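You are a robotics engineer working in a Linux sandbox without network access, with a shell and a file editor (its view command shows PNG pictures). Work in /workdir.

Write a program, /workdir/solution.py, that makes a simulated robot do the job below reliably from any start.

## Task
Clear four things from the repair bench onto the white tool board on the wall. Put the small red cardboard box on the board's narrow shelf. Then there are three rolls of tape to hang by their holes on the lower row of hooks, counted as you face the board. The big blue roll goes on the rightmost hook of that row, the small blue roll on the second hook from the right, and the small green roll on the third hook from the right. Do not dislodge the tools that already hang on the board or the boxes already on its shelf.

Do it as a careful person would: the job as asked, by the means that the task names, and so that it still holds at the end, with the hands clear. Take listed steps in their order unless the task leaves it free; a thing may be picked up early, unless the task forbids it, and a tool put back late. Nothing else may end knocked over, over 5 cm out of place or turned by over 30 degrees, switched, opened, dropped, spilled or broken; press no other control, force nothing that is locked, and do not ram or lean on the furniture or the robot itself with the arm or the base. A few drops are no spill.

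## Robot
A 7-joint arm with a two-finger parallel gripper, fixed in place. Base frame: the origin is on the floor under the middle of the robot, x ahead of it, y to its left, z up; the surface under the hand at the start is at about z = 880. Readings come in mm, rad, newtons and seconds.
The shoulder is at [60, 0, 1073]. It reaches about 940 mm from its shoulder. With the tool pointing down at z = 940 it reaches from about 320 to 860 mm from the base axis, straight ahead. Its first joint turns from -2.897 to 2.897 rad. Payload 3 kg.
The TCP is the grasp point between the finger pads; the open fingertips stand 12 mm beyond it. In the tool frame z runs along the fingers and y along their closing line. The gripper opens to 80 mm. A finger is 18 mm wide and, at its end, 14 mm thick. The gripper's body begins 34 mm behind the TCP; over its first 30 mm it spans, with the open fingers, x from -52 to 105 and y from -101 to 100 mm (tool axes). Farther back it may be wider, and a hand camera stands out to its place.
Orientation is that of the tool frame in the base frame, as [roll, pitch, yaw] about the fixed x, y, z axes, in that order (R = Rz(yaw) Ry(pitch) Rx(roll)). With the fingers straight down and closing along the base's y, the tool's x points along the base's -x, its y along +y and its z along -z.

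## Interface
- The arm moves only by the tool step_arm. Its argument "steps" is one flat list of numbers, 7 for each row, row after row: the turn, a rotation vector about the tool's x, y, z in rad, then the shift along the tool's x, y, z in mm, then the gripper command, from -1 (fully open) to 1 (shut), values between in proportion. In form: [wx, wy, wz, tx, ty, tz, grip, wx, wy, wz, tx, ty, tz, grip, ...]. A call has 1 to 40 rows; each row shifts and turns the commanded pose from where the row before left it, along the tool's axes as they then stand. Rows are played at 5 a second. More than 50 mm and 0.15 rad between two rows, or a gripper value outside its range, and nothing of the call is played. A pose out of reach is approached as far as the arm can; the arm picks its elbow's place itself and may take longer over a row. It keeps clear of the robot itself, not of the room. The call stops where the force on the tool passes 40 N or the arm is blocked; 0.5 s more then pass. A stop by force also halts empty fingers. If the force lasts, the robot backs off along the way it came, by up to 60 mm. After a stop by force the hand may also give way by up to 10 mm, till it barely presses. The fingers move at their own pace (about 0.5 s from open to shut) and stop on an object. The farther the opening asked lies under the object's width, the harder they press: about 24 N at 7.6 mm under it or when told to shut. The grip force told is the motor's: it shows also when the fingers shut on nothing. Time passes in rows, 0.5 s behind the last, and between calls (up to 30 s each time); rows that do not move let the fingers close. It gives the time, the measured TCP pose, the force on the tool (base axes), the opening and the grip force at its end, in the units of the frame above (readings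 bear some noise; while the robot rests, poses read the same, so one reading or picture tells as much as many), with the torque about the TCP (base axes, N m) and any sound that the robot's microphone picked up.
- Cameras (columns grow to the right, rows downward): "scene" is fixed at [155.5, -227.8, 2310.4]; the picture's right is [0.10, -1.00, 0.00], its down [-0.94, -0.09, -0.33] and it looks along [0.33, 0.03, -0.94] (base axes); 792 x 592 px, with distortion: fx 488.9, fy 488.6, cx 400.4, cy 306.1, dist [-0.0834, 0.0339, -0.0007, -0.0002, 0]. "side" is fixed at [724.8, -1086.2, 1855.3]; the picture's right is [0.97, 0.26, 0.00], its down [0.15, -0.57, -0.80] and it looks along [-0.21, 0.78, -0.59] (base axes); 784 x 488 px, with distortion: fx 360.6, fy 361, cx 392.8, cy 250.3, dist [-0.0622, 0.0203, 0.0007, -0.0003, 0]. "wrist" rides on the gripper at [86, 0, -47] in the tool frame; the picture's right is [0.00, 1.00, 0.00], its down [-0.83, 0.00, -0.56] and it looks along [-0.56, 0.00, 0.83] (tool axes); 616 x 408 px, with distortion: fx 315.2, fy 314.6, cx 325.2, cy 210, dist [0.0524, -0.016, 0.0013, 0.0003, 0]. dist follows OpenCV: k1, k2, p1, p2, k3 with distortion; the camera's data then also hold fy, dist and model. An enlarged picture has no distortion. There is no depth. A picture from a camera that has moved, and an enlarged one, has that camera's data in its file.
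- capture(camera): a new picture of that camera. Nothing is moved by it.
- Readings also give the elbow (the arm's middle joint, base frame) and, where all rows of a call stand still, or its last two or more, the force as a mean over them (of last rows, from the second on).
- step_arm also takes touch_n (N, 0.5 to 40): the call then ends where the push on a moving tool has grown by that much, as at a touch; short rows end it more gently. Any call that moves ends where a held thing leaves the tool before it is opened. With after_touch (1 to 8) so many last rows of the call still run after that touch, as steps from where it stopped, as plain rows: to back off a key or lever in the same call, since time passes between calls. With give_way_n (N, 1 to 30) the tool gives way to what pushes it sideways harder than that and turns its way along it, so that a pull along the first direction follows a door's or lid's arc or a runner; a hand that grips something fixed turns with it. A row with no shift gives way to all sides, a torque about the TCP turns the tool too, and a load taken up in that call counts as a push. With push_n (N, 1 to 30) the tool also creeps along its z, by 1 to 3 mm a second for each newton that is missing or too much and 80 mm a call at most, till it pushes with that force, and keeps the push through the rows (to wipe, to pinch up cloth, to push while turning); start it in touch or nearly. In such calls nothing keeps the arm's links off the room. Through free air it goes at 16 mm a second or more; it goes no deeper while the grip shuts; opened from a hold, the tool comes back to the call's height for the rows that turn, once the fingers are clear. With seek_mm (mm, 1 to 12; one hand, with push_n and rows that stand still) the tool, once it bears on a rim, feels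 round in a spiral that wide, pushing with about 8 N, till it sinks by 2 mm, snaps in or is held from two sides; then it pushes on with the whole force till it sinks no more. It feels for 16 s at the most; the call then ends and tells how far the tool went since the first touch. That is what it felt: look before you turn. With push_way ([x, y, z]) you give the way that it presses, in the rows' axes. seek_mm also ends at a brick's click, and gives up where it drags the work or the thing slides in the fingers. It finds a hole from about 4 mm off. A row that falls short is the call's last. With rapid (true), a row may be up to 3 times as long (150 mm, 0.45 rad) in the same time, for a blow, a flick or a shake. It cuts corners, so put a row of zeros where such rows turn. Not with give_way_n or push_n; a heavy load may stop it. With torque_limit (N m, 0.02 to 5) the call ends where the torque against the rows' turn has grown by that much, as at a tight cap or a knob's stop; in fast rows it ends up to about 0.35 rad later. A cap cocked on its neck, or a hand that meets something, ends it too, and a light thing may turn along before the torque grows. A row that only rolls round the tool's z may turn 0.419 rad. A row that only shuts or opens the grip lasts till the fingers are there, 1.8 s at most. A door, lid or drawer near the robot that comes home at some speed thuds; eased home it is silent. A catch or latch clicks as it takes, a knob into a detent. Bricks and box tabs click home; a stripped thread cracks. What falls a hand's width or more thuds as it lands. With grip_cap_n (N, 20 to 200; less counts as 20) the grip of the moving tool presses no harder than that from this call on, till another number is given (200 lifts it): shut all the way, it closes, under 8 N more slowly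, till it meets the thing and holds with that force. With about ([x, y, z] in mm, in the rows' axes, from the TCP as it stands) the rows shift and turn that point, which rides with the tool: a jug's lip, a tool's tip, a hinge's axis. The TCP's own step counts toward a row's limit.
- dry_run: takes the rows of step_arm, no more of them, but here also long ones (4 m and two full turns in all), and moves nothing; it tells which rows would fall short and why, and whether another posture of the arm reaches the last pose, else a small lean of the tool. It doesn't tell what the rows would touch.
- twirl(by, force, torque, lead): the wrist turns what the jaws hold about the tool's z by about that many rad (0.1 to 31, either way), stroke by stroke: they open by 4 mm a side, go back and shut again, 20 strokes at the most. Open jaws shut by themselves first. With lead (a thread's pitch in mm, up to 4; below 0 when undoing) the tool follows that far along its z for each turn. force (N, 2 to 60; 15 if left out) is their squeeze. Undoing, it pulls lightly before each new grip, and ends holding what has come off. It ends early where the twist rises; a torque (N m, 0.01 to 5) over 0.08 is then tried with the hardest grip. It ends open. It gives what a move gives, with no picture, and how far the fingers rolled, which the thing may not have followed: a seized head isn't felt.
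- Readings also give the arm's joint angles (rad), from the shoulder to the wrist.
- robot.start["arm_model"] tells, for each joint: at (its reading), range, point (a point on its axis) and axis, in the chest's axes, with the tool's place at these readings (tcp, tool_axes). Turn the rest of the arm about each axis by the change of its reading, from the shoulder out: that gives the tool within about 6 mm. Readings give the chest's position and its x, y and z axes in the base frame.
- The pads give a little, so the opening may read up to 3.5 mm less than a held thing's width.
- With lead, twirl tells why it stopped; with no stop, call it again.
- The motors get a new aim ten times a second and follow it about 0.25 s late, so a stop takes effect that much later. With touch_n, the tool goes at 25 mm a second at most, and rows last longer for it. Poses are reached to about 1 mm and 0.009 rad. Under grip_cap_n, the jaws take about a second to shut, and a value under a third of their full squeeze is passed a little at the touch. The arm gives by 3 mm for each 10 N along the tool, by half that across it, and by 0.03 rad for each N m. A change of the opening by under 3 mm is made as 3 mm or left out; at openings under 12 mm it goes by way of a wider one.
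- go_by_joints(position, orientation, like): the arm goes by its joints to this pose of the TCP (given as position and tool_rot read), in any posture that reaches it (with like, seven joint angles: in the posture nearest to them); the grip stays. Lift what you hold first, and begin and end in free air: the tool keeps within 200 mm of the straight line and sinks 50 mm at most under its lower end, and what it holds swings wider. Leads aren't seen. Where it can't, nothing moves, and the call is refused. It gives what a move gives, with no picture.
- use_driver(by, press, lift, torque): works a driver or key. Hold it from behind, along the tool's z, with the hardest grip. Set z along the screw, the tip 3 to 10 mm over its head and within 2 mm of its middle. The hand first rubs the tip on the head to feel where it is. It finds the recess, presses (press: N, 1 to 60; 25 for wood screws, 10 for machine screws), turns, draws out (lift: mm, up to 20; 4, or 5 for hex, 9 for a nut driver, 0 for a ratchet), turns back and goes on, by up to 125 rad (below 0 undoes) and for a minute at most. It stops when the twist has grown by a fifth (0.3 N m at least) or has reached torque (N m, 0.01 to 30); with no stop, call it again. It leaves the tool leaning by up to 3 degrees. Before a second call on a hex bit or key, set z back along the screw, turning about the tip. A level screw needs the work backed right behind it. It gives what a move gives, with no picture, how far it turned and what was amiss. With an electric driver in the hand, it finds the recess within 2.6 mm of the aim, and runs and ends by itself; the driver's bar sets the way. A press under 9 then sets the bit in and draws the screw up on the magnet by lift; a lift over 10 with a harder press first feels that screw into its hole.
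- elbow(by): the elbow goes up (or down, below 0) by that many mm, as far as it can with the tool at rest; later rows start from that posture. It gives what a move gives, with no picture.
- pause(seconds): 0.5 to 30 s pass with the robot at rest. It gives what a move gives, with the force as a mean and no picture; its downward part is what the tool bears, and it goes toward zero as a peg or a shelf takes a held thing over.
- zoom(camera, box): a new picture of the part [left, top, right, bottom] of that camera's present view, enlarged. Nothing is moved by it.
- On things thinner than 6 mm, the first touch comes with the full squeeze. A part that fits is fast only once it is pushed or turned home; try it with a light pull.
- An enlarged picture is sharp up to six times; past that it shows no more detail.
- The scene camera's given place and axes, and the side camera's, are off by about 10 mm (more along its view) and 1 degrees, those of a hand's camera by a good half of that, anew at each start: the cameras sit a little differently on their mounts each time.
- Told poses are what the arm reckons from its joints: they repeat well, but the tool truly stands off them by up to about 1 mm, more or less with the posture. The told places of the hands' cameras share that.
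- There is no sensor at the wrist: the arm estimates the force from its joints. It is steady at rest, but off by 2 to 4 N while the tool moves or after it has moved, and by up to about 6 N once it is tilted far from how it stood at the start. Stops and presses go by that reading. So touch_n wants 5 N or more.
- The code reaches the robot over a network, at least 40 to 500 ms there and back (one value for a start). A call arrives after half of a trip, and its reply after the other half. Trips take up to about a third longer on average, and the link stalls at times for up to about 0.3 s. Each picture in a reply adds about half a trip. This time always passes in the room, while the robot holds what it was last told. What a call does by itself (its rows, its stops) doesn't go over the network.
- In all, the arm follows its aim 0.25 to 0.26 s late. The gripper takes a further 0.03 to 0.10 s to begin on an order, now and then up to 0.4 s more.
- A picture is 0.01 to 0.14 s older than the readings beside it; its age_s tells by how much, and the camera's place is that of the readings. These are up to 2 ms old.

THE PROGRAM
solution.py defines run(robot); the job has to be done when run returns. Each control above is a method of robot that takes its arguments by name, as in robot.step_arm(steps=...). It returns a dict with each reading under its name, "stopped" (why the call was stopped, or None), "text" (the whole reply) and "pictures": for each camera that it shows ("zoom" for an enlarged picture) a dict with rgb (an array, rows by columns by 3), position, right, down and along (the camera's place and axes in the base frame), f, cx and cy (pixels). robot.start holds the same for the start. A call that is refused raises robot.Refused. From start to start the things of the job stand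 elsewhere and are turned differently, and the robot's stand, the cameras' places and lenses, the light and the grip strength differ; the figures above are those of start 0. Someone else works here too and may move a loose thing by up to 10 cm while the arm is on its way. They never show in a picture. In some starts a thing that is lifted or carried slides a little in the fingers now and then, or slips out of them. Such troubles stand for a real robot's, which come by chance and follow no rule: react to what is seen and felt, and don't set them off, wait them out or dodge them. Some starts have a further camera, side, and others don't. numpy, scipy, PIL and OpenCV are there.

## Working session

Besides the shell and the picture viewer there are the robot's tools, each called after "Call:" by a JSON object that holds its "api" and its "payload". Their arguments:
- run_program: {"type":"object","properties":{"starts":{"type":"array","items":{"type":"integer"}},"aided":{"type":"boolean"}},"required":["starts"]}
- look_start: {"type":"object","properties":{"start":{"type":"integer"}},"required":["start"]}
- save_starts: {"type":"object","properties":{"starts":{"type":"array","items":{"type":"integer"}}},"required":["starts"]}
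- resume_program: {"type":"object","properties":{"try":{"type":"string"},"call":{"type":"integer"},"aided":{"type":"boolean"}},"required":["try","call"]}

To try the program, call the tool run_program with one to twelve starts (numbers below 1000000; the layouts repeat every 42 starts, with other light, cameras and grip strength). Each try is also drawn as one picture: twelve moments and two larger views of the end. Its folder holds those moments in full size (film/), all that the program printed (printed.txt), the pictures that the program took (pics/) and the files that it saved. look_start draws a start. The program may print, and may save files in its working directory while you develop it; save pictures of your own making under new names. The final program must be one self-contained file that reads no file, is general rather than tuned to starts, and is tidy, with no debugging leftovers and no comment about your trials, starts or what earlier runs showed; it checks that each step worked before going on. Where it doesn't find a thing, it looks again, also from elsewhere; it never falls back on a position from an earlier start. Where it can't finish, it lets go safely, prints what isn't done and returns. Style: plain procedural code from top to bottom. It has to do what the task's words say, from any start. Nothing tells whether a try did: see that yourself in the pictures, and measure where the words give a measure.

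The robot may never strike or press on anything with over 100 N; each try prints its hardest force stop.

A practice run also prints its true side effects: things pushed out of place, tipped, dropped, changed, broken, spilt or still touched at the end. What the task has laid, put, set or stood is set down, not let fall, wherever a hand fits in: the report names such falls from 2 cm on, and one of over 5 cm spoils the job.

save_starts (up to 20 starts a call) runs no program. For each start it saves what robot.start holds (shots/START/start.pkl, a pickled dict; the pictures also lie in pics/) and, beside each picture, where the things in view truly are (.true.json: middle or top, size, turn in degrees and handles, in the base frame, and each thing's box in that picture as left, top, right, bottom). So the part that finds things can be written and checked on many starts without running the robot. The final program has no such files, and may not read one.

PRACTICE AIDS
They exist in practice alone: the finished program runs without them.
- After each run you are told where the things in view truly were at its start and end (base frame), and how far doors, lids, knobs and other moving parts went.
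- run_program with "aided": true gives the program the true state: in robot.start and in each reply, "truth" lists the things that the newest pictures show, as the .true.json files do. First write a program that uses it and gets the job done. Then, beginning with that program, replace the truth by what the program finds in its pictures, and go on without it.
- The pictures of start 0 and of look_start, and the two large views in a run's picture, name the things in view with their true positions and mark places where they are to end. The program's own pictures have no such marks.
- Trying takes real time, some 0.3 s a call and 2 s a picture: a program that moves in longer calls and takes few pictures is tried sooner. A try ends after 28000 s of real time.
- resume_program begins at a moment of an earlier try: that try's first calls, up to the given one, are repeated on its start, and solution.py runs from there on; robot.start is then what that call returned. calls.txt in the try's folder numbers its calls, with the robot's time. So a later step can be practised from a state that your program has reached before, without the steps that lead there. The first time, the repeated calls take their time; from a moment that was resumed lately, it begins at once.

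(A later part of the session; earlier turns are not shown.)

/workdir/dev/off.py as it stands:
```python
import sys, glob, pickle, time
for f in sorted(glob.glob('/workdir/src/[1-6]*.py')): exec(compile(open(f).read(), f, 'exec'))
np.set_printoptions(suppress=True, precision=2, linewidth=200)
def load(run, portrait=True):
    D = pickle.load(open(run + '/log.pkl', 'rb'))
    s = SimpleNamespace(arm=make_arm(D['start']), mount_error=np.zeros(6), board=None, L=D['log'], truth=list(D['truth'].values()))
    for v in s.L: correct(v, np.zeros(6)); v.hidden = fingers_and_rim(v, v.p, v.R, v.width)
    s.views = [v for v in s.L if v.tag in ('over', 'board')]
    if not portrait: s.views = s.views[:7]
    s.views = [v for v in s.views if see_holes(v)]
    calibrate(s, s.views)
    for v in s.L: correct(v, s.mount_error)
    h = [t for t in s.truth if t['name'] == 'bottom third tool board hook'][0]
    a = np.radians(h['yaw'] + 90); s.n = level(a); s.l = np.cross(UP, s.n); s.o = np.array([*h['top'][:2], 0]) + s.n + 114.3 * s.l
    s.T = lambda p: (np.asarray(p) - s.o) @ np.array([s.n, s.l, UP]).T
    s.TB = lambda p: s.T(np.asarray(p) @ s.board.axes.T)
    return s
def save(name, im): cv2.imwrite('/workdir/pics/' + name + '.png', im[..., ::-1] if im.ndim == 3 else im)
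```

Call:
{"api": "run_program", "payload": {"starts": [11,61,54,52,49,1], "aided": true}}

```text
start 11: the program ran to its end; ended at 634 s after 388 calls; force stops 0; side effects: none; picture: runs/018_start11/film.png
truly, at the start (base frame, mm): fret wire box middle [435.0, 186.0, 900.0], turned 36.0 degrees; tool board shelf top [457.0, 783.0, 1308.0], turned -45.0 degrees; insulating tape middle [297.0, 184.0, 889.0], turned 135.0 degrees; bottom second tool board hook top [376.0, 863.0, 1503.0], turned -45.0 degrees; insulating tape middle [375.0, 106.0, 889.0], turned 135.0 degrees; bottom third tool board hook top [537.0, 701.0, 1503.0], turned -45.0 degrees; masking tape middle [544.0, -7.0, 892.0], turned 135.0 degrees; bottom right tool board hook top [712.0, 517.0, 1503.0], turned -45.0 degrees; valve heater switch middle [669.0, -109.0, 972.0], turned to -18.0 degrees (shut -18.0, open 18.0); valve type dial middle [728.0, -170.0, 969.0], turned to -50.0 degrees (shut -50.0, open 50.0); solvent dish middle [628.0, -192.0, 889.0], turned -45.0 degrees; valve test button middle [799.0, -240.0, 963.0], slid to -0.0 (shut 0.0, open 3.0); valve tester middle [778.0, -141.0, 927.0], turned -45.0 degrees
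truly, at the end (base frame, mm): fret wire box middle [585.0, 649.0, 1328.0], turned -45.0 degrees; tool board shelf top [457.0, 783.0, 1308.0], turned -45.0 degrees; insulating tape middle [-103.0, 505.0, 889.0], turned 120.0 degrees; bottom second tool board hook top [376.0, 863.0, 1503.0], turned -45.0 degrees; insulating tape middle [532.0, 696.0, 1487.0], turned 134.0 degrees; bottom third tool board hook top [537.0, 701.0, 1503.0], turned -45.0 degrees; masking tape middle [706.0, 512.0, 1467.0], turned -36.0 degrees; bottom right tool board hook top [712.0, 517.0, 1503.0], turned -45.0 degrees; flat screwdriver middle [344.0, 938.0, 1607.0], turned 1.0 degrees; screw box middle [421.0, 820.0, 1330.0], turned -42.0 degrees; screw box middle [472.0, 769.0, 1330.0], turned -48.0 degrees; sleeving box middle [351.0, 889.0, 1323.0], turned -44.0 degrees; nut driver middle [612.0, 668.0, 1599.0], turned -120.0 degrees; rubber mallet middle [189.0, 1036.0, 1556.0], turned -136.0 degrees
truly, parts that move: valve heater switch turns from -18 (shut) to 18 (open) degrees: -18 at the start, -18 to -18 on the way, -18 at the end; valve type dial turns from -50 (shut) to 50 (open) degrees: -50 at the start, -50 to -50 on the way, -50 at the end; valve test button slides from 0 (shut) to 3 (open) mm: -0 at the start, -0 to -0 on the way, -0 at the end; low e tuning peg turns from 0 (shut) to 360 (open) degrees: -0 at the start, -0 to -0 on the way, -0 at the end; a string tuning peg turns from 0 (shut) to 360 (open) degrees: -0 at the start, -0 to -0 on the way, -0 at the end; d string tuning peg turns from 0 (shut) to 360 (open) degrees: -0 at the start, -0 to -0 on the way, -0 at the end; high e tuning peg turns from 0 (shut) to 360 (open) degrees: 0 at the start, 0 to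 0 on the way, 0 at the end; g string tuning peg turns from 0 (shut) to 360 (open) degrees: 0 at the start, 0 to 0 on the way, 0 at the end
-2.6] [ 1.4  0.4 -0.5] 
  travel failed [ 467. -117. 1110.] [ 263.  622. 1519.]
   line off [-2.000e-01  0.000e+00  6.347e+02] [-0.8 -1.1  1.4  1.2  2.3 -0.3 -2.6] [ 0.6 -0.1  0.5] 
   line off [  -0.7   -1.7 -109.1] [-1.1 -0.8  1.9  0.6  2.4 -0.6 -3.1] [ 0.  -0.6 -0.6] 
the small green roll [267.7 675.7 889.9] [30.4 20.3 18.7] bench 880.5 tops 3946
   grasp cost 16 [0. 0. 8.] pitch 0
   line off [-0.   0.   2.7] [ 1.8  0.2  0.1  2.3 -0.   0.6 -0. ] [ 0.7 -0.9  0.8] stopped in row 7: the force on
   let go at [-103.5  504.8  889.6] w 60.4 stretch 445 [ 1.8  0.2  0.1  2.3 -0.   0.6 -0. ]
the small green roll [-103.7  505.6  890. ] [30.8 20.3 18. ] bench 881.0 tops 2372
   grasp cost 100 [-19.   0.  34.] pitch 90
  refused [-173.  463. 1091.] [1.3 0.3 0.1 1.5 0.6 2.  0.3] [ 2.5  0.1  0.   2.3 -1.5  1.6 -2.3] it found no way there; nothing
   line off [89.5 30.8 37.9] [ 1.6 -0.4  0.3  2.7  0.  -0.1  1.7] [2.5 0.7 0.7] stopped in row 17: the arm was
  travel failed [-173.  463. 1091.] [ -83.  494. 1129.]
Trouble with the small green roll: it lies out of reach.
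the small green roll [-103.9  505.5  890.1] [30.8 20.3 18.2] bench 881.0 tops 2551
   grasp cost 100 [-19.   0.  34.] pitch 90
  refused [-146.  437. 1091.] [1.3 0.3 0.1 1.5 0.6 2.  0.4] [ 2.5 -0.   0.   2.4 -1.5  1.6  0.8] it found no way there; nothing
   line off [32.9 17.2 15.6] [ 0.7  0.6  1.8  2.2 -1.5  2.   0.8] [ 0.9 -1.3  1.6] 
  travel failed [-146.  437. 1091.] [-114.  454. 1107.]
Trouble with the small green roll: it lies out of reach.
the small green roll [-103.9  505.7  890.5] [30.7 20.3 18. ] bench 881.5 tops 2573
   grasp cost 100 [-19.   0.  34.] pitch 90
  refused [-173.  463. 1092.] [1.3 0.3 0.1 1.5 0.6 2.  0.3] [ 2.5  0.1  0.   2.3 -1.5  1.6 -2.3] it found no way there; nothing
   line off [89.3 31.2 38.4] [ 1.6 -0.4  0.2  2.7  0.  -0.1  1.7] [1.2 0.1 0.1] stopped in row 17: the arm was
  travel failed [-173.  463. 1092.] [ -83.  494. 1130.]
Trouble with the small green roll: it lies out of reach.
the small green roll [-103.8  505.6  890.1] [30.8 20.3 18.1] bench 881.0 tops 2586
   grasp cost 100 [-19.   0.  34.] pitch 90
  refused [-146.  437. 1091.] [1.3 0.3 0.1 1.5 0.6 2.  0.3] [ 2.5 -0.   0.   2.4 -1.5  1.6  0.8] it found no way there; nothing
   line off [32.6 18.2 15.7] [ 0.7  0.6  1.8  2.2 -1.4  2.   0.8] [ 0.1 -1.1  0.1] 
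  travel failed [-146.  437. 1091.] [-114.  455. 1107.]
Trouble with the small green roll: it lies out of reach.
Not done: the small green roll.
real 1316 s

start 61: the program ran to its end; ended at 308 s after 216 calls; force stops 0; side effects: none; picture: runs/018_start61/film.png
truly, at the start (base frame, mm): fret wire box middle [487.0, 12.0, 900.0], turned 135.0 degrees; tool board shelf top [528.0, 641.0, 1308.0], turned -45.0 degrees; insulating tape middle [368.0, 42.0, 889.0], turned 135.0 degrees; bottom second tool board hook top [447.0, 721.0, 1503.0], turned -45.0 degrees; insulating tape middle [445.0, -35.0, 889.0], turned 135.0 degrees; bottom third tool board hook top [608.0, 560.0, 1503.0], turned -45.0 degrees; masking tape middle [615.0, -148.0, 892.0], turned 135.0 degrees; bottom right tool board hook top [783.0, 375.0, 1503.0], turned -45.0 degrees; soldering station switch middle [598.0, 127.0, 917.0], turned to -18.0 degrees (shut -18.0, open 18.0); spare knob middle [965.0, 120.0, 1212.0], turned -23.0 degrees; iron temperature knob middle [563.0, 167.0, 915.0], turned to -0.0 degrees (shut -135.0, open 135.0); clamped jack plug middle [684.0, 23.0, 921.0], turned -45.0 degrees; boxed valve middle [950.0, 136.0, 1480.0], turned -45.0 degrees; spare knob middle [990.0, 94.0, 1212.0], turned -73.0 degrees; soldering station middle [589.0, 221.0, 922.0], turned -45.0 degrees; soldering iron middle [541.0, 262.0, 929.0], turned 45.0 degrees
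truly, at the end (base frame, mm): fret wire box middle [657.0, 510.0, 1328.0], turned 137.0 degrees; tool board shelf top [528.0, 641.0, 1308.0], turned -45.0 degrees; insulating tape middle [442.0, 716.0, 1487.0], turned 137.0 degrees; bottom second tool board hook top [447.0, 721.0, 1503.0], turned -45.0 degrees; insulating tape middle [605.0, 557.0, 1486.0], turned 140.0 degrees; bottom third tool board hook top [608.0, 560.0, 1503.0], turned -45.0 degrees; masking tape middle [777.0, 368.0, 1468.0], turned 136.0 degrees; bottom right tool board hook top [783.0, 375.0, 1503.0], turned -45.0 degrees; flat screwdriver middle [415.0, 797.0, 1607.0], turned 1.0 degrees; screw box middle [491.0, 678.0, 1330.0], turned -42.0 degrees; screw box middle [542.0, 627.0, 1330.0], turned -48.0 degrees; sleeving box middle [422.0, 747.0, 1323.0], turned -44.0 degrees; rubber mallet middle [260.0, 894.0, 1556.0], turned -136.0 degrees; nut driver middle [683.0, 526.0, 1599.0], turned -120.0 degrees
truly, parts that move: soldering station switch turns from -18 (shut) to 18 (open) degrees: -18 at the start, -18 to -18 on the way, -18 at the end; iron temperature knob turns from -135 (shut) to 135 (open) degrees: -0 at the start, -0 to -0 on the way, -0 at the end; low e tuning peg turns from 0 (shut) to 360 (open) degrees: -0 at the start, -0 to -0 on the way, -0 at the end; a string tuning peg turns from 0 (shut) to 360 (open) degrees: -0 at the start, -0 to -0 on the way, -0 at the end; high e tuning peg turns from 0 (shut) to 360 (open) degrees: 0 at the start, 0 to 0 on the way, 0 at the end; d string tuning peg turns from 0 (shut) to 360 (open) degrees: -0 at the start, -0 to -0 on the way, -0 at the end; g string tuning peg turns from 0 (shut) to 360 (open) degrees: 0 at the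 start, 0 to 0 on the way, 0 at the end; high e guitar string turns from -1 (shut) to 1 (open) degrees: 0 at the start, 0 to 0 on the way, 0 at the end
  refused [ 271.  466. 1371.] [ 0.4 -0.8  0.2  2.1  0.4  0.9 -0.3] [ 0.  -1.   0.9  2.3  0.   0.4  0.7] it found no way there; nothing
shelf 97.0 1298.3 [-183, 27] hooks [[91.8, -288.1, 1518.4, 1499.9, 23.0], [79.5, -35.0, 1518.4, 1499.4, 0.0], [81.6, 193.9, 1518.4, 1499.4, 0.0]] edge 221.0
the red box [486.2  12.7 900.9] [88.6 40.8 39.5] bench 881.0999999999999 tops 2476
   grasp cost 501 [ 7.  0. 23.] pitch 12
   line off [-0.5 -0.3  8.5] [ 0.7  0.3  0.1  1.2 -0.3  0.9 -1.4] [-0.6 -0.8 -2.6] stopped in row 5: the force on
   let go at [ 642.   494.3 1338.9] w 38.8 stretch 665 [ 0.7  0.3  0.1  1.2 -0.3  0.9 -1.4]
the big blue roll [ 614.6 -147.5  892.1] [55.7 41.3 24.1] bench 880.0999999999999 tops 2070
   grasp cost 0 [ 0. 47.  6.] pitch 0
   let go at [ 776.8  370.  1468.6] w 18.5 stretch 667 [ 0.4  0.4  0.1  1.1  1.4  0.3 -0.7]
the small blue roll [444.8 -34.7 889. ] [30.4 20.4 19.7] bench 879.0999999999999 tops 1132
   grasp cost 0 [0. 0. 7.] pitch 0
Trouble with the small blue roll: it is no longer where it was.
the small blue roll [496.1 -65.8 889.6] [30.4 20.4 19. ] bench 880.0999999999999 tops 1364
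   grasp cost 0 [0. 0. 8.] pitch 0
   in hand 54 [2.7 0.  3.6] -1.0 [ 3.1  0.  11.5] err [ 1.3  0.2 -0.1]
   let go at [ 604.2  557.4 1486.4] w 59.2 stretch 650 [ 0.6  0.3  0.2  1.3 -0.5 -0.   0.2]
the small green roll [367.1  43.2 889.7] [30.3 20.4 19.2] bench 880.0999999999999 tops 988
   grasp cost 6 [0. 0. 7.] pitch 0
   line off [  0.5  -0.1 -40.7] [ 1.3 -1.3 -0.8  2.6 -0.8  1.6 -3.5] [-2.5 -1.9 -1.2] stopped in row 7: the held thi
Trouble with the small green roll: it slipped out of the fingers.
the small green roll [373.1  39.6 889.9] [30.3 20.3 18.6] bench 880.5999999999999 tops 1050
   grasp cost 24 [2. 0. 8.] pitch 12
   let go at [ 440.3  716.3 1486.8] w 59.5 stretch 680 [ 0.7  0.5  0.4  1.  -1.1  0.2 -0.7]
All four things are on the tool board.
real 680 s

start 54: the program ran to its end; ended at 282 s after 192 calls; force stops 0; side effects: none; picture: runs/018_start54/film.png
truly, at the start (base frame, mm): fret wire box middle [403.0, -190.0, 900.0], turned -44.0 degrees; tool board shelf top [827.0, 180.0, 1308.0], turned -90.0 degrees; insulating tape middle [290.0, -130.0, 889.0], turned 90.0 degrees; bottom second tool board hook top [826.0, 294.0, 1503.0], turned -90.0 degrees; insulating tape middle [290.0, -240.0, 889.0], turned 90.0 degrees; bottom third tool board hook top [826.0, 66.0, 1503.0], turned -90.0 degrees; masking tape middle [330.0, -440.0, 892.0], turned 90.0 degrees; bottom right tool board hook top [819.0, -188.0, 1503.0], turned -90.0 degrees; screw box middle [827.0, 160.0, 1330.0], turned -93.0 degrees; d string tuning peg middle [520.0, 45.0, 979.0], turned to -0.0 degrees (shut 0.0, open 360.0); a string tuning peg middle [520.0, 85.0, 979.0], turned to -0.0 degrees (shut 0.0, open 360.0); low e tuning peg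 middle [520.0, 125.0, 979.0], turned to -0.0 degrees (shut 0.0, open 360.0); screw box middle [827.0, 232.0, 1330.0], turned -87.0 degrees; g string tuning peg middle [400.0, 45.0, 979.0], turned to 0.0 degrees (shut 0.0, open 360.0); soldering iron middle [568.0, -97.0, 929.0], turned 0.0 degrees; b string tuning peg middle [400.0, 85.0, 979.0], turned to 0.0 degrees (shut 0.0, open 360.0)
truly, at the end (base frame, mm): fret wire box middle [820.0, -4.0, 1328.0], turned -90.0 degrees; tool board shelf top [827.0, 180.0, 1308.0], turned -90.0 degrees; insulating tape middle [823.0, 294.0, 1486.0], turned -88.0 degrees; bottom second tool board hook top [826.0, 294.0, 1503.0], turned -90.0 degrees; insulating tape middle [819.0, 66.0, 1486.0], turned 92.0 degrees; bottom third tool board hook top [826.0, 66.0, 1503.0], turned -90.0 degrees; masking tape middle [810.0, -188.0, 1468.0], turned 85.0 degrees; bottom right tool board hook top [819.0, -188.0, 1503.0], turned -90.0 degrees; flat screwdriver middle [856.0, 370.0, 1607.0], turned -44.0 degrees; screw box middle [827.0, 232.0, 1330.0], turned -87.0 degrees; screw box middle [827.0, 160.0, 1330.0], turned -93.0 degrees; sleeving box middle [827.0, 330.0, 1323.0], turned -89.0 degrees; nut driver middle [855.0, -11.0, 1599.0], turned -165.0 degrees; rubber mallet middle [816.0, 548.0, 1556.0], turned 179.0 degrees
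truly, parts that move: d string tuning peg turns from 0 (shut) to 360 (open) degrees: -0 at the start, -0 to -0 on the way, -0 at the end; a string tuning peg turns from 0 (shut) to 360 (open) degrees: -0 at the start, -0 to -0 on the way, -0 at the end; low e tuning peg turns from 0 (shut) to 360 (open) degrees: -0 at the start, -0 to -0 on the way, -0 at the end; g string tuning peg turns from 0 (shut) to 360 (open) degrees: 0 at the start, 0 to 0 on the way, 0 at the end; b string tuning peg turns from 0 (shut) to 360 (open) degrees: 0 at the start, 0 to 0 on the way, 0 at the end; high e tuning peg turns from 0 (shut) to 360 (open) degrees: 0 at the start, 0 to 0 on the way, 0 at the end; high e guitar string turns from -1 (shut) to 1 (open) degrees: 0 at the start, 0 to 0 on the way, 0 at the end; b guitar string turns from -1 (shut) to 1 (open) degrees: 0 at the start, 0 to 0 on the way, 0 at the end
  refused [ 526.  209. 1384.] [-0.  -0.8  0.   2.1  0.   0.9 -0. ] [-0.7 -1.   0.9  2.3 -0.   0.5  0.7] it found no way there; nothing
  refused [ 534.  171. 1432.] [ 0.6 -0.1  0.1  1.  -0.6  1.7  0.8] [ 0.6 -0.3  0.1  2.  -1.6  1.5  0.2] it found no way there; nothing
shelf 100.0 1301.6 [-86, 130] hooks [[91.4, -188.7, 1520.6, 1501.1, 21.1], [81.1, 65.8, 1520.6, 1500.6, 0.0], [80.7, 294.7, 1520.6, 1500.1, 0.0]] edge 220.0
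the red box [ 403.6 -189.2  901.1] [89.1 40.  39.2] bench 881.5 tops 2584
   grasp cost 257 [-12.   0.  21.] pitch 0
   line off [-0.4  0.4  3.4] [-0.   0.2 -0.   1.4  0.   0.9 -1.6] [ 0.4 -1.2  5.8] 
   let go at [ 799.9   -4.7 1336.8] w 38.5 stretch 649 [-0.   0.2 -0.   1.4  0.   0.9 -1.6]
   line off [ 0.3 -0.4 -2.9] [-0.   0.2 -0.   1.3  0.   0.9 -1.6] [-1.1 -0.9 -0.6] 
the big blue roll [ 330.5 -439.8  893. ] [55.5 41.4 24. ] bench 881.0 tops 2303
   grasp cost 0 [-0. 47.  6.] pitch 0
Trouble with the big blue roll: it is no longer where it was.
the big blue roll [ 337.9 -388.9  892.1] [55.6 41.4 25.2] bench 879.5 tops 2046
   grasp cost 1 [-0. 47.  5.] pitch 0
   let go at [ 811.4 -188.9 1470.6] w 15.8 stretch 637 [-0.3  0.3  0.   1.3  1.5  0.2 -0.8]
   line off [ 0.1 -0.5 -3. ] [-0.3  0.2  0.   1.4  1.7  0.3 -0.9] [-1.2 -2.   1.1] 
the small blue roll [ 290.4 -239.8  889.9] [30.3 20.5 18.8] bench 880.5 tops 812
   grasp cost 0 [0. 0. 8.] pitch 0
   let go at [ 818.8   64.8 1487.2] w 59.4 stretch 638 [ 0.1  0.3 -0.1  1.3 -0.9 -0.  -1.4]
the small green roll [ 290.5 -129.9  890.4] [30.2 20.6 17.8] bench 881.5 tops 954
   grasp cost 46 [-3.  0.  7.] pitch 22
   in hand 65 [ 3.5  0.  -0. ] 7.0 [0.5 0.  7.9] err [ 3.5  0.3 -1.2]
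   in hand 66 [0. 0. 0.] 0.0 [0.5 0.  7.9] err [ 3.2  0.7 -0.9]
   in hand 67 [0. 0. 0.] 0.0 [0.5 0.  7.9] err [ 3.1  0.1 -1. ]
   line off [-0.2 -0.9  3.7] [ 0.4  0.5 -0.1  1.  -1.8  0.5 -1.1] [ 0.6 -0.2  5.8] 
   let go at [ 818.9  293.1 1490.2] w 59.4 stretch 683 [ 0.4  0.5 -0.1  1.  -1.8  0.5 -1.1]
   line off [-0.1  1.2 -3. ] [ 0.5  0.3 -0.1  1.2 -2.   0.5 -0.9] [ 0.  -0.4  1.2] 
All four things are on the tool board.
real 582 s

start 52: the program ran to its end; ended at 341 s after 221 calls; force stops 0; side effects: none; picture: runs/018_start52/film.png
truly, at the start (base frame, mm): fret wire box middle [369.0, -130.0, 900.0], turned 87.0 degrees; insulating tape middle [290.0, -130.0, 889.0], turned 90.0 degrees; bottom second tool board hook top [826.0, 294.0, 1503.0], turned -90.0 degrees; insulating tape middle [290.0, -240.0, 889.0], turned 90.0 degrees; bottom third tool board hook top [826.0, 66.0, 1503.0], turned -90.0 degrees; masking tape middle [330.0, -440.0, 892.0], turned 90.0 degrees; bottom right tool board hook top [819.0, -188.0, 1503.0], turned -90.0 degrees; screw box middle [827.0, 160.0, 1330.0], turned -93.0 degrees; d string tuning peg middle [520.0, 45.0, 979.0], turned to -0.0 degrees (shut 0.0, open 360.0); a string tuning peg middle [520.0, 85.0, 979.0], turned to -0.0 degrees (shut 0.0, open 360.0); low e tuning peg middle [520.0, 125.0, 979.0], turned to -0.0 degrees (shut 0.0, open 360.0); screw box middle [827.0, 232.0, 1330.0], turned -87.0 degrees; g string tuning peg middle [400.0, 45.0, 979.0], turned to 0.0 degrees (shut 0.0, open 360.0); soldering iron middle [568.0, -97.0, 929.0], turned 0.0 degrees; b string tuning peg middle [400.0, 85.0, 979.0], turned to 0.0 degrees (shut 0.0, open 360.0); nut driver middle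 [855.0, -11.0, 1599.0], turned -165.0 degrees
truly, at the end (base frame, mm): fret wire box middle [819.0, -7.0, 1328.0], turned -92.0 degrees; tool board shelf top [827.0, 180.0, 1308.0], turned -90.0 degrees; insulating tape middle [824.0, 294.0, 1486.0], turned -88.0 degrees; bottom second tool board hook top [826.0, 294.0, 1503.0], turned -90.0 degrees; insulating tape middle [821.0, 66.0, 1487.0], turned -92.0 degrees; bottom third tool board hook top [826.0, 66.0, 1503.0], turned -90.0 degrees; masking tape middle [812.0, -189.0, 1468.0], turned 91.0 degrees; bottom right tool board hook top [819.0, -188.0, 1503.0], turned -90.0 degrees; flat screwdriver middle [856.0, 370.0, 1607.0], turned -44.0 degrees; screw box middle [827.0, 232.0, 1330.0], turned -87.0 degrees; screw box middle [827.0, 160.0, 1330.0], turned -93.0 degrees; sleeving box middle [827.0, 330.0, 1323.0], turned -89.0 degrees; nut driver middle [855.0, -11.0, 1599.0], turned -165.0 degrees; rubber mallet middle [816.0, 548.0, 1556.0], turned 179.0 degrees
truly, parts that move: d string tuning peg turns from 0 (shut) to 360 (open) degrees: -0 at the start, -0 to -0 on the way, -0 at the end; a string tuning peg turns from 0 (shut) to 360 (open) degrees: -0 at the start, -0 to -0 on the way, -0 at the end; low e tuning peg turns from 0 (shut) to 360 (open) degrees: -0 at the start, -0 to -0 on the way, -0 at the end; g string tuning peg turns from 0 (shut) to 360 (open) degrees: 0 at the start, 0 to 0 on the way, 0 at the end; b string tuning peg turns from 0 (shut) to 360 (open) degrees: 0 at the start, 0 to 0 on the way, 0 at the end; high e tuning peg turns from 0 (shut) to 360 (open) degrees: 0 at the start, 0 to 0 on the way, 0 at the end; high e guitar string turns from -1 (shut) to 1 (open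) degrees: 0 at the start, 0 to 0 on the way, 0 at the end; b guitar string turns from -1 (shut) to 1 (open) degrees: 0 at the start, 0 to 0 on the way, 0 at the end
  refused [ 532.  206. 1375.] [ 0.  -0.8 -0.   2.1  0.   0.9 -0. ] [-0.7 -1.   0.9  2.3  0.   0.4  0.7] it found no way there; nothing
shelf 98.0 1301.0 [-86, 130] hooks [[91.3, -189.0, 1521.0, 1501.0, 21.4], [80.9, 65.2, 1521.0, 1500.5, 0.0], [79.8, 294.8, 1521.0, 1500.5, 0.0]] edge 222.0
the red box [ 371.  -129.7  899.6] [90.1 41.2 38.6] bench 880.3 tops 2336
   grasp cost 203 [12.  0. 21.] pitch 0
   line off [ -0.4  -0.4 -33.6] [-0.1 -0.7 -0.2  2.6 -0.1  1.3 -1.7] [ 1.2 -1.2  0.6] stopped in row 7: the held thi
Trouble with the red box: it slipped out of the fingers.
the red box [395.6 -82.  901.5] [89.9 40.8 42.5] bench 880.3 tops 2935
   grasp cost 124 [12.  0. 19.] pitch 0
   in hand 30 [-3.7  0.   9.4] -11.0 [ 8.3  0.  28.8] err [-1.3 -0.5  3.9]
   in hand 31 [0. 0. 0.] 0.0 [ 8.3  0.  28.8] err [-1.7 -1.   3.7]
   in hand 32 [0. 0. 0.] 0.0 [ 8.3  0.  28.8] err [-1.6 -0.1  3.5]
   let go at [ 802.6   -4.8 1335. ] w 38.8 stretch 652 [ 0.2  0.2 -0.1  1.3 -0.2  0.9 -1.4]
the big blue roll [ 331.1 -440.2  891.8] [55.6 41.2 24. ] bench 879.8 tops 2314
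   grasp cost 0 [-0. 47.  6.] pitch 0
   let go at [ 813.9 -188.9 1468.5] w 18.6 stretch 643 [-0.3  0.3  0.   1.2  1.5  0.3 -1. ]
the small blue roll [ 291.1 -240.1  888.6] [30.4 20.4 18.6] bench 879.3 tops 847
   grasp cost 0 [0. 0. 8.] pitch 0
   line off [   0.7   -0.  -127.4] [-1.  -0.6  0.2  2.8  0.2  0.9 -2.2] [-0.5  0.3  1.7] stopped in row 4: the held thi
Trouble with the small blue roll: it slipped out of the fingers.
  go [ 291. -240. 1116.] [-0.6 -0.7 -0.2  2.6 -0.1  1.3 -2. ] [-0.6 -0.7 -0.2  2.6 -0.1  1.3 -2. ] gap 577 low 949 
   line off [ 0.1  0.  32. ] [-0.6 -0.4 -0.3  2.9 -0.2  0.6 -2. ] [ 0.8 -0.5  1.9] stopped in row 4: the force on
the small blue roll [ 314.  -244.3  887.8] [30.4 20.3 20.1] bench 877.8 tops 1146
   grasp cost 3 [0. 0. 7.] pitch 0
   let go at [ 821.3   65.7 1487.7] w 59.5 stretch 640 [ 0.   0.3 -0.1  1.3 -0.9 -0.  -1.2]
the small green roll [ 291.  -129.8  888.2] [30.5 20.4 18.8] bench 878.8 tops 961
   grasp cost 46 [-3.  0.  7.] pitch 22
   in hand 75 [ 4.2  0.  -1.5] 6.8 [1.6 0.  4.6] err [ 2.8 -0.5 -0.4]
   line off [-0.7  0.1  2.5] [ 0.4  0.5 -0.   0.9 -1.8  0.5 -1.1] [ 2.5 -3.   6.2] 
   let go at [ 821.   295.8 1489.5] w 59.5 stretch 688 [ 0.4  0.5 -0.   0.9 -1.8  0.5 -1.1]
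All four things are on the tool board.
real 740 s

start 49: the program ran to its end; ended at 389 s after 237 calls; force stops 0; side effects: none; picture: runs/018_start49/film.png
truly, at the start (base frame, mm): fret wire box middle [377.0, 221.0, 900.0], turned 16.0 degrees; tool board shelf top [457.0, 783.0, 1308.0], turned -45.0 degrees; insulating tape middle [297.0, 184.0, 889.0], turned 135.0 degrees; bottom second tool board hook top [376.0, 863.0, 1503.0], turned -45.0 degrees; insulating tape middle [375.0, 106.0, 889.0], turned 135.0 degrees; bottom third tool board hook top [537.0, 701.0, 1503.0], turned -45.0 degrees; masking tape middle [544.0, -7.0, 892.0], turned 135.0 degrees; bottom right tool board hook top [712.0, 517.0, 1503.0], turned -45.0 degrees; valve heater switch middle [669.0, -109.0, 972.0], turned to -18.0 degrees (shut -18.0, open 18.0); valve type dial middle [728.0, -170.0, 969.0], turned to -50.0 degrees (shut -50.0, open 50.0); solvent dish middle [628.0, -192.0, 889.0], turned -45.0 degrees; valve tester needle middle [830.0, -134.0, 962.0], turned to -40.0 degrees (shut -40.0, open 40.0); valve test button middle [799.0, -240.0, 963.0], slid to -0.0 (shut 0.0, open 3.0); valve tester middle [778.0, -141.0, 927.0], turned -45.0 degrees
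truly, at the end (base frame, mm): fret wire box middle [583.0, 649.0, 1328.0], turned -44.0 degrees; tool board shelf top [457.0, 783.0, 1308.0], turned -45.0 degrees; insulating tape middle [393.0, 879.0, 1485.0], turned 157.0 degrees; bottom second tool board hook top [376.0, 863.0, 1503.0], turned -45.0 degrees; insulating tape middle [533.0, 697.0, 1487.0], turned 135.0 degrees; bottom third tool board hook top [537.0, 701.0, 1503.0], turned -45.0 degrees; masking tape middle [707.0, 511.0, 1467.0], turned 134.0 degrees; bottom right tool board hook top [712.0, 517.0, 1503.0], turned -45.0 degrees; flat screwdriver middle [344.0, 938.0, 1607.0], turned 1.0 degrees; screw box middle [421.0, 820.0, 1330.0], turned -42.0 degrees; screw box middle [472.0, 769.0, 1330.0], turned -48.0 degrees; sleeving box middle [351.0, 889.0, 1323.0], turned -44.0 degrees; nut driver middle [612.0, 668.0, 1599.0], turned -120.0 degrees; rubber mallet middle [189.0, 1036.0, 1556.0], turned -136.0 degrees
truly, parts that move: valve heater switch turns from -18 (shut) to 18 (open) degrees: -18 at the start, -18 to -18 on the way, -18 at the end; valve type dial turns from -50 (shut) to 50 (open) degrees: -50 at the start, -50 to -50 on the way, -50 at the end; valve tester needle turns from -40 (shut) to 40 (open) degrees: -40 at the start, -40 to -40 on the way, -40 at the end; valve test button slides from 0 (shut) to 3 (open) mm: -0 at the start, -0 to -0 on the way, -0 at the end; low e tuning peg turns from 0 (shut) to 360 (open) degrees: -0 at the start, -0 to -0 on the way, -0 at the end; a string tuning peg turns from 0 (shut) to 360 (open) degrees: -0 at the start, -0 to -0 on the way, -0 at the end; d string tuning peg turns from 0 (shut) to 360 (open) degrees: -0 at the start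, -0 to -0 on the way, -0 at the end; high e tuning peg turns from 0 (shut) to 360 (open) degrees: 0 at the start, 0 to 0 on the way, 0 at the end
  refused [ 281.  538. 1437.] [ 1.4  0.1  0.1  0.8 -0.6  1.6  0.7] [ 1.4 -0.1  0.1  1.8 -1.6  1.4  0.2] it found no way there; nothing
shelf 98.0 1300.3 [-37, 177] hooks [[90.4, -139.1, 1519.4, 1501.4, 21.0], [80.5, 115.3, 1519.4, 1499.9, 0.0], [79.5, 344.3, 1519.4, 1499.9, 0.0]] edge 272.0
the red box [377.2 221.8 900.5] [89.6 39.8 39.8] bench 880.5999999999999 tops 2832
   grasp cost 60 [12.  0. 21.] pitch 0
   line off [-1.  -0.3  3.8] [ 0.8  0.5  0.2  0.9 -0.2  1.  -1.4] [-0.3  2.3  0.3] stopped in row 5: the force on
   let go at [ 568.4  634.4 1336.3] w 38.8 stretch 700 [ 0.8  0.5  0.2  0.9 -0.2  1.  -1.4]
the big blue roll [544.6  -6.7 892.4] [55.5 41.2 24.7] bench 880.0999999999999 tops 2212
   grasp cost 0 [-0. 47.  6.] pitch 0
Trouble with the big blue roll: it is no longer where it was.
the big blue roll [635.7  27.5 893.3] [56.1 41.2 22.3] bench 882.0999999999999 tops 2977
   grasp cost 10 [ -0. -47.   7.] pitch 0
  refused [ 521.  382. 1471.] [ 0.1 -0.1  0.   2.   0.   1.2 -1.5] [ 0.8 -0.2  0.1  1.8  1.8 -0.1 -2.3] it found no way there; nothing
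   let go at [ 707.4  511.5 1468.8] w 15.6 stretch 670 [ 0.8  0.5 -0.   1.1  0.9 -0.  -1.4]
the small blue roll [375.1 106.3 889. ] [30.4 20.3 19.8] bench 879.0999999999999 tops 1313
   grasp cost 0 [0. 0. 7.] pitch 0
   let go at [ 533.6  697.6 1487.2] w 59.5 stretch 710 [ 0.8  0.7  0.2  0.7 -0.9  0.3 -0.3]
the small green roll [297.4 183.9 889.8] [30.4 20.4 18.4] bench 880.5999999999999 tops 1152
   grasp cost 25 [-2.  0.  8.] pitch 12
   line off [ 0.5 -0.2  2.9] [-0.1  0.  -0.2  2.6 -0.4  0.5 -1.7] [1.  2.6 1.3] stopped in row 7: the force on
   let go at [ 506.2 -102.3  889.7] w 61.2 stretch 351 [-0.1  0.  -0.2  2.6 -0.4  0.5 -1.7]
the small green roll [ 506.5 -101.9  889.3] [30.4 20.4 19.3] bench 879.5999999999999 tops 1393
   grasp cost 100 [-18.   0.  33.] pitch 90
   line off [ 8.  19.3  9.9] [ 0.9  1.   1.3  0.6  0.7  0.2 -0.4] [-1.9  4.9  1.4] stopped in row 3: the force on
   let go at [ 349.9  833.7 1503.1] w 18.0 stretch 718 [ 1.   1.   1.2  0.5  0.6  0.2 -0.2]
All four things are on the tool board.
real 831 s

start 1: the program ran to its end; ended at 246 s after 170 calls; force stops 0; side effects: none; picture: runs/018_start1/film.png
truly, at the start (base frame, mm): fret wire box middle [632.0, -116.0, 900.0], turned -114.0 degrees; tool board shelf top [599.0, 571.0, 1308.0], turned -45.0 degrees; insulating tape middle [438.0, -28.0, 889.0], turned 135.0 degrees; bottom second tool board hook top [517.0, 651.0, 1503.0], turned -45.0 degrees; insulating tape middle [516.0, -106.0, 889.0], turned 135.0 degrees; bottom third tool board hook top [679.0, 489.0, 1503.0], turned -45.0 degrees; masking tape middle [686.0, -219.0, 892.0], turned 135.0 degrees; bottom right tool board hook top [854.0, 305.0, 1503.0], turned -45.0 degrees; soldering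 station switch middle [669.0, 57.0, 917.0], turned to -18.0 degrees (shut -18.0, open 18.0); iron temperature knob middle [633.0, 96.0, 915.0], turned to -0.0 degrees (shut -135.0, open 135.0); g string tuning peg middle [392.0, 173.0, 979.0], turned to 0.0 degrees (shut 0.0, open 360.0); soldering iron middle [612.0, 192.0, 929.0], turned 45.0 degrees; clamped jack plug middle [755.0, -48.0, 921.0], turned -45.0 degrees
truly, at the end (base frame, mm): fret wire box middle [726.0, 437.0, 1328.0], turned -45.0 degrees; tool board shelf top [599.0, 571.0, 1308.0], turned -45.0 degrees; insulating tape middle [521.0, 655.0, 1486.0], turned 132.0 degrees; bottom second tool board hook top [517.0, 651.0, 1503.0], turned -45.0 degrees; insulating tape middle [674.0, 484.0, 1487.0], turned -37.0 degrees; bottom third tool board hook top [679.0, 489.0, 1503.0], turned -45.0 degrees; masking tape middle [849.0, 301.0, 1467.0], turned 132.0 degrees; bottom right tool board hook top [854.0, 305.0, 1503.0], turned -45.0 degrees; flat screwdriver middle [485.0, 726.0, 1607.0], turned 1.0 degrees; screw box middle [562.0, 607.0, 1330.0], turned -42.0 degrees; sleeving box middle [493.0, 677.0, 1323.0], turned -44.0 degrees; screw box middle [613.0, 556.0, 1330.0], turned -48.0 degrees; rubber mallet middle [331.0, 823.0, 1556.0], turned -136.0 degrees; nut driver middle [754.0, 456.0, 1599.0], turned -120.0 degrees
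truly, parts that move: soldering station switch turns from -18 (shut) to 18 (open) degrees: -18 at the start, -18 to -18 on the way, -18 at the end; iron temperature knob turns from -135 (shut) to 135 (open) degrees: -0 at the start, -0 to -0 on the way, -0 at the end; g string tuning peg turns from 0 (shut) to 360 (open) degrees: 0 at the start, 0 to 0 on the way, 0 at the end; low e guitar string turns from -1 (shut) to 1 (open) degrees: 0 at the start, 0 to 0 on the way, 0 at the end; a guitar string turns from -1 (shut) to 1 (open) degrees: 0 at the start, 0 to 0 on the way, 0 at the end; low e tuning peg turns from 0 (shut) to 360 (open) degrees: -0 at the start, -0 to -0 on the way, -0 at the end; d guitar string turns from -1 (shut) to 1 (open) degrees: 0 at the start, 0 to 0 on the way, 0 at the end; a string tuning peg turns from 0 (shut) to 360 (open) degrees: -0 at the start, -0 to -0 on the way, -0 at the end
  refused [ 308.  418. 1366.] [ 0.3 -0.9  0.2  2.2  0.5  0.9 -0.3] [ 0.  -1.   0.8  2.4  0.   0.5  0.7] it found no way there; nothing
  go [ 569.  162. 1368.] [ 1.2 -0.7 -0.8  2.2  0.6  0.5 -1.2] [ 1.5 -1.  -1.   2.2 -0.1  0.4 -0.7] gap 351 low 1277 
shelf 98.0 1301.1 [-284, -70] hooks [[90.9, -389.1, 1521.1, 1501.6, 20.9], [81.7, -134.6, 1521.1, 1501.1, 0.0], [80.0, 95.1, 1521.1, 1500.6, 0.0]] edge 221.0
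the red box [ 632.3 -116.8  900.7] [89.9 40.5 39.4] bench 881.0 tops 2278
   grasp cost 22 [ 0.  0. 21.] pitch 0
   line off [-0.8  0.   3.4] [ 0.5  0.4  0.1  1.1  0.2  1.  -1.9] [-1.7  3.2 -3.9] stopped in row 5: the force on
   let go at [ 712.2  422.  1336.5] w 38.7 stretch 680 [ 0.5  0.4  0.1  1.1  0.2  1.  -1.9]
the big blue roll [ 685.8 -220.   893.1] [55.6 41.1 24.2] bench 881.0 tops 2210
   grasp cost 0 [-0. 47.  6.] pitch 0
   let go at [ 850.5  299.1 1469.3] w 18.6 stretch 685 [0.3 0.5 0.1 1.  1.4 0.4 0.4]
the small blue roll [ 516.8 -106.6  890.6] [30.3 20.4 19.2] bench 881.0 tops 1301
   grasp cost 0 [0. 0. 7.] pitch 0
   let go at [ 674.5  482.5 1488. ] w 59.5 stretch 654 [ 0.7  0.3  0.1  1.2  0.9  0.  -0.4]
the small green roll [438.9 -28.8 890. ] [30.2 20.4 19. ] bench 880.5 tops 1273
   grasp cost 0 [0. 0. 7.] pitch 0
   in hand 57 [ 7.3  0.  -9.5] -12.0 [ 7.8  0.  -2.4] err [  7.3  -0.  -10.2]
   in hand 58 [0. 0. 0.] 0.0 [ 7.8  0.  -2.4] err [ 7.7 -0.2 -9.4]
   in hand 59 [0. 0. 0.] 0.0 [ 7.8  0.  -2.4] err [ 8.5  0.5 -9.8]
   line off [ 0.5 -1.8  3.2] [ 0.9  0.4  0.1  1.  -1.5  0.4 -0.5] [-2.4  0.   0.6] 
   let go at [ 514.1  645.1 1490.4] w 61.4 stretch 675 [ 0.9  0.4  0.1  1.  -1.5  0.4 -0.5]
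   line off [-1.1  1.8 -2.6] [ 0.9  0.2  0.1  1.3 -1.6  0.4 -0.3] [-2.2  2.1 -5.1] 
All four things are on the tool board.
real 510 s
```

```bash
cd /workdir; head -40 runs/018_start11/printed.txt | cut -c1-170; python dev/hand.py runs/018_start1 54,55,56,57,58,59 3
```

```text
  refused [ 273.  533. 1440.] [ 1.4  0.1  0.1  0.9 -0.6  1.6  0.7] [ 1.4 -0.2  0.1  1.8 -1.6  1.4  0.2] it found no way there; nothing
shelf 98.0 1300.5 [-36, 180] hooks [[90.2, -137.8, 1519.6, 1500.6, 21.5], [81.0, 116.3, 1519.6, 1500.1, 0.0], [80.0, 345.4, 1519.6, 1500.1, 0.0]] edge 271.0
the red box [434.3 186.7 901.1] [89.6 38.8 40.3] bench 881.0 tops 2861
   grasp cost 2 [ 0.  0. 20.] pitch 0
   line off [-0.5  0.3  4.1] [ 0.9  0.5  0.   0.9 -0.1  1.  -1.4] [-0.7  0.3  1.8] stopped in row 5: the force on
   let go at [ 568.7  634.3 1336.9] w 38.9 stretch 700 [ 0.9  0.5  0.   0.9 -0.1  1.  -1.4]
the big blue roll [544.2  -6.  893.1] [55.5 41.3 24.1] bench 881.0 tops 2250
   grasp cost 0 [ 0. 47.  6.] pitch 0
Trouble with the big blue roll: it is no longer where it was.
the big blue roll [483.1   2.2 892.8] [55.6 41.2 24.5] bench 880.5 tops 1515
   grasp cost 0 [ 0. 47.  6.] pitch 0
   let go at [ 707.2  513.2 1469.1] w 16.3 stretch 672 [ 0.7  0.5  0.1  1.   1.2  0.  -0.1]
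the small blue roll [374.4 107.  889.7] [30.4 20.4 19.5] bench 880.0 tops 1301
   grasp cost 0 [0. 0. 7.] pitch 0
   let go at [ 531.8  696.7 1487.6] w 59.4 stretch 708 [ 0.8  0.7  0.2  0.7 -1.   0.3 -0.3]
the small green roll [296.6 184.7 890.1] [30.3 20.4 18.2] bench 881.0 tops 1150
   grasp cost 25 [-2.  0.  8.] pitch 12
   line off [ 0.2 -0.4  3. ] [-0.1  0.  -0.1  2.6 -0.4  0.5 -1.6] [ 0.3 -0.3  0. ] stopped in row 7: the force on
   let go at [ 505.1 -103.4  890.1] w 61.3 stretch 352 [-0.1  0.  -0.1  2.6 -0.4  0.5 -1.6]
the small green roll [ 505.2 -103.6  889.8] [30.3 20.5 19.5] bench 880.0 tops 1242
   grasp cost 100 [-18.   0.  33.] pitch 90
   in hand 82 [-0.   0.   2.5] -10.4 [-17.7   0.   36.1] err [1.2 0.8 2.9]
   line off [-0.3 -2.2 -1.3] [ 1.2  0.8  0.1  0.4  1.6  0.4 -0.3] [-1.4  0.   0. ] 
   line off [-3.5 -6.2  8.4] [ 1.2  0.8  0.1  0.4  1.6  0.4 -0.3] [-1.5  0.  -0.1] 
Trouble with the small green roll: a move fell short (None).
   in hand 84 [-0.4  0.   0.4] 7.5 [-18.1   0.   36.4] err [1.1 0.3 2.8]
   line off [ 0.1 -0.4  2.5] [-0.8  0.4 -0.   2.5  1.5  1.6 -1.4] [-0.1  0.7  1.8] stopped in row 7: the force on
   let go at [ 505.3 -103.9  889.7] w 18.3 stretch 338 [-0.8  0.4 -0.   2.5  1.5  1.6 -1.4]
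the small green roll [ 503.6 -105.5  889.6] [30.4 20.6 19.1] bench 880.0 tops 1180
   grasp cost 100 [-18.   0.  33.] pitch 90
  refused [ 427.  472. 1438.] [-0.8 -0.3 -0.   2.7  1.6  1.6 -0.8] [ 1.1 -0.2 -0.   1.9 -1.6  0.9  0.3] it found no way there; nothing
   line off [  4.5 -49.7 -25.4] [-0.7 -0.7  1.3  1.5  2.8 -0.6 -3.3] [ 1.4  0.  -0.2] 
  refused [ 233.  689. 1557.] [-0.7 -0.7  1.3  1.5  2.8 -0.6 -3.3] [ 1.5  0.1 -0.1  1.3 -2.2  0.7  0.5] it found no way there; nothing
   line off [ 17.4 -26.7 -14.8] [-1.2 -0.9  1.9  0.6  2.3 -0.6 -3.1] [ 0.5 -0.4  0.5] 
  travel failed [ 233.  689. 1557.] [ 250.  662. 1542.]
Trouble with the small green roll: the arm could not carry it there.
  refused [ 467. -117. 1110.] [-1.2 -0.9  1.9  0.6  2.3 -0.6 -3.1] [-0.8 -0.3 -0.   2.7  1.6  1.6 -0.8] it found no way there; nothing
   line off [-204.7  738.   409.2] [-0.8 -1.   1.4  1.2  2.3 -0.3 -2.6] [ 1.4  0.4 -0.5] 
  travel failed [ 467. -117. 1110.] [ 263.  622. 1519.]
   line off [-2.000e-01  0.000e+00  6.347e+02] [-0.8 -1.1  1.4  1.2  2.3 -0.3 -2.6] [ 0.6 -0.1  0.5] 
[54, 55, 56, 57, 58, 59]
```

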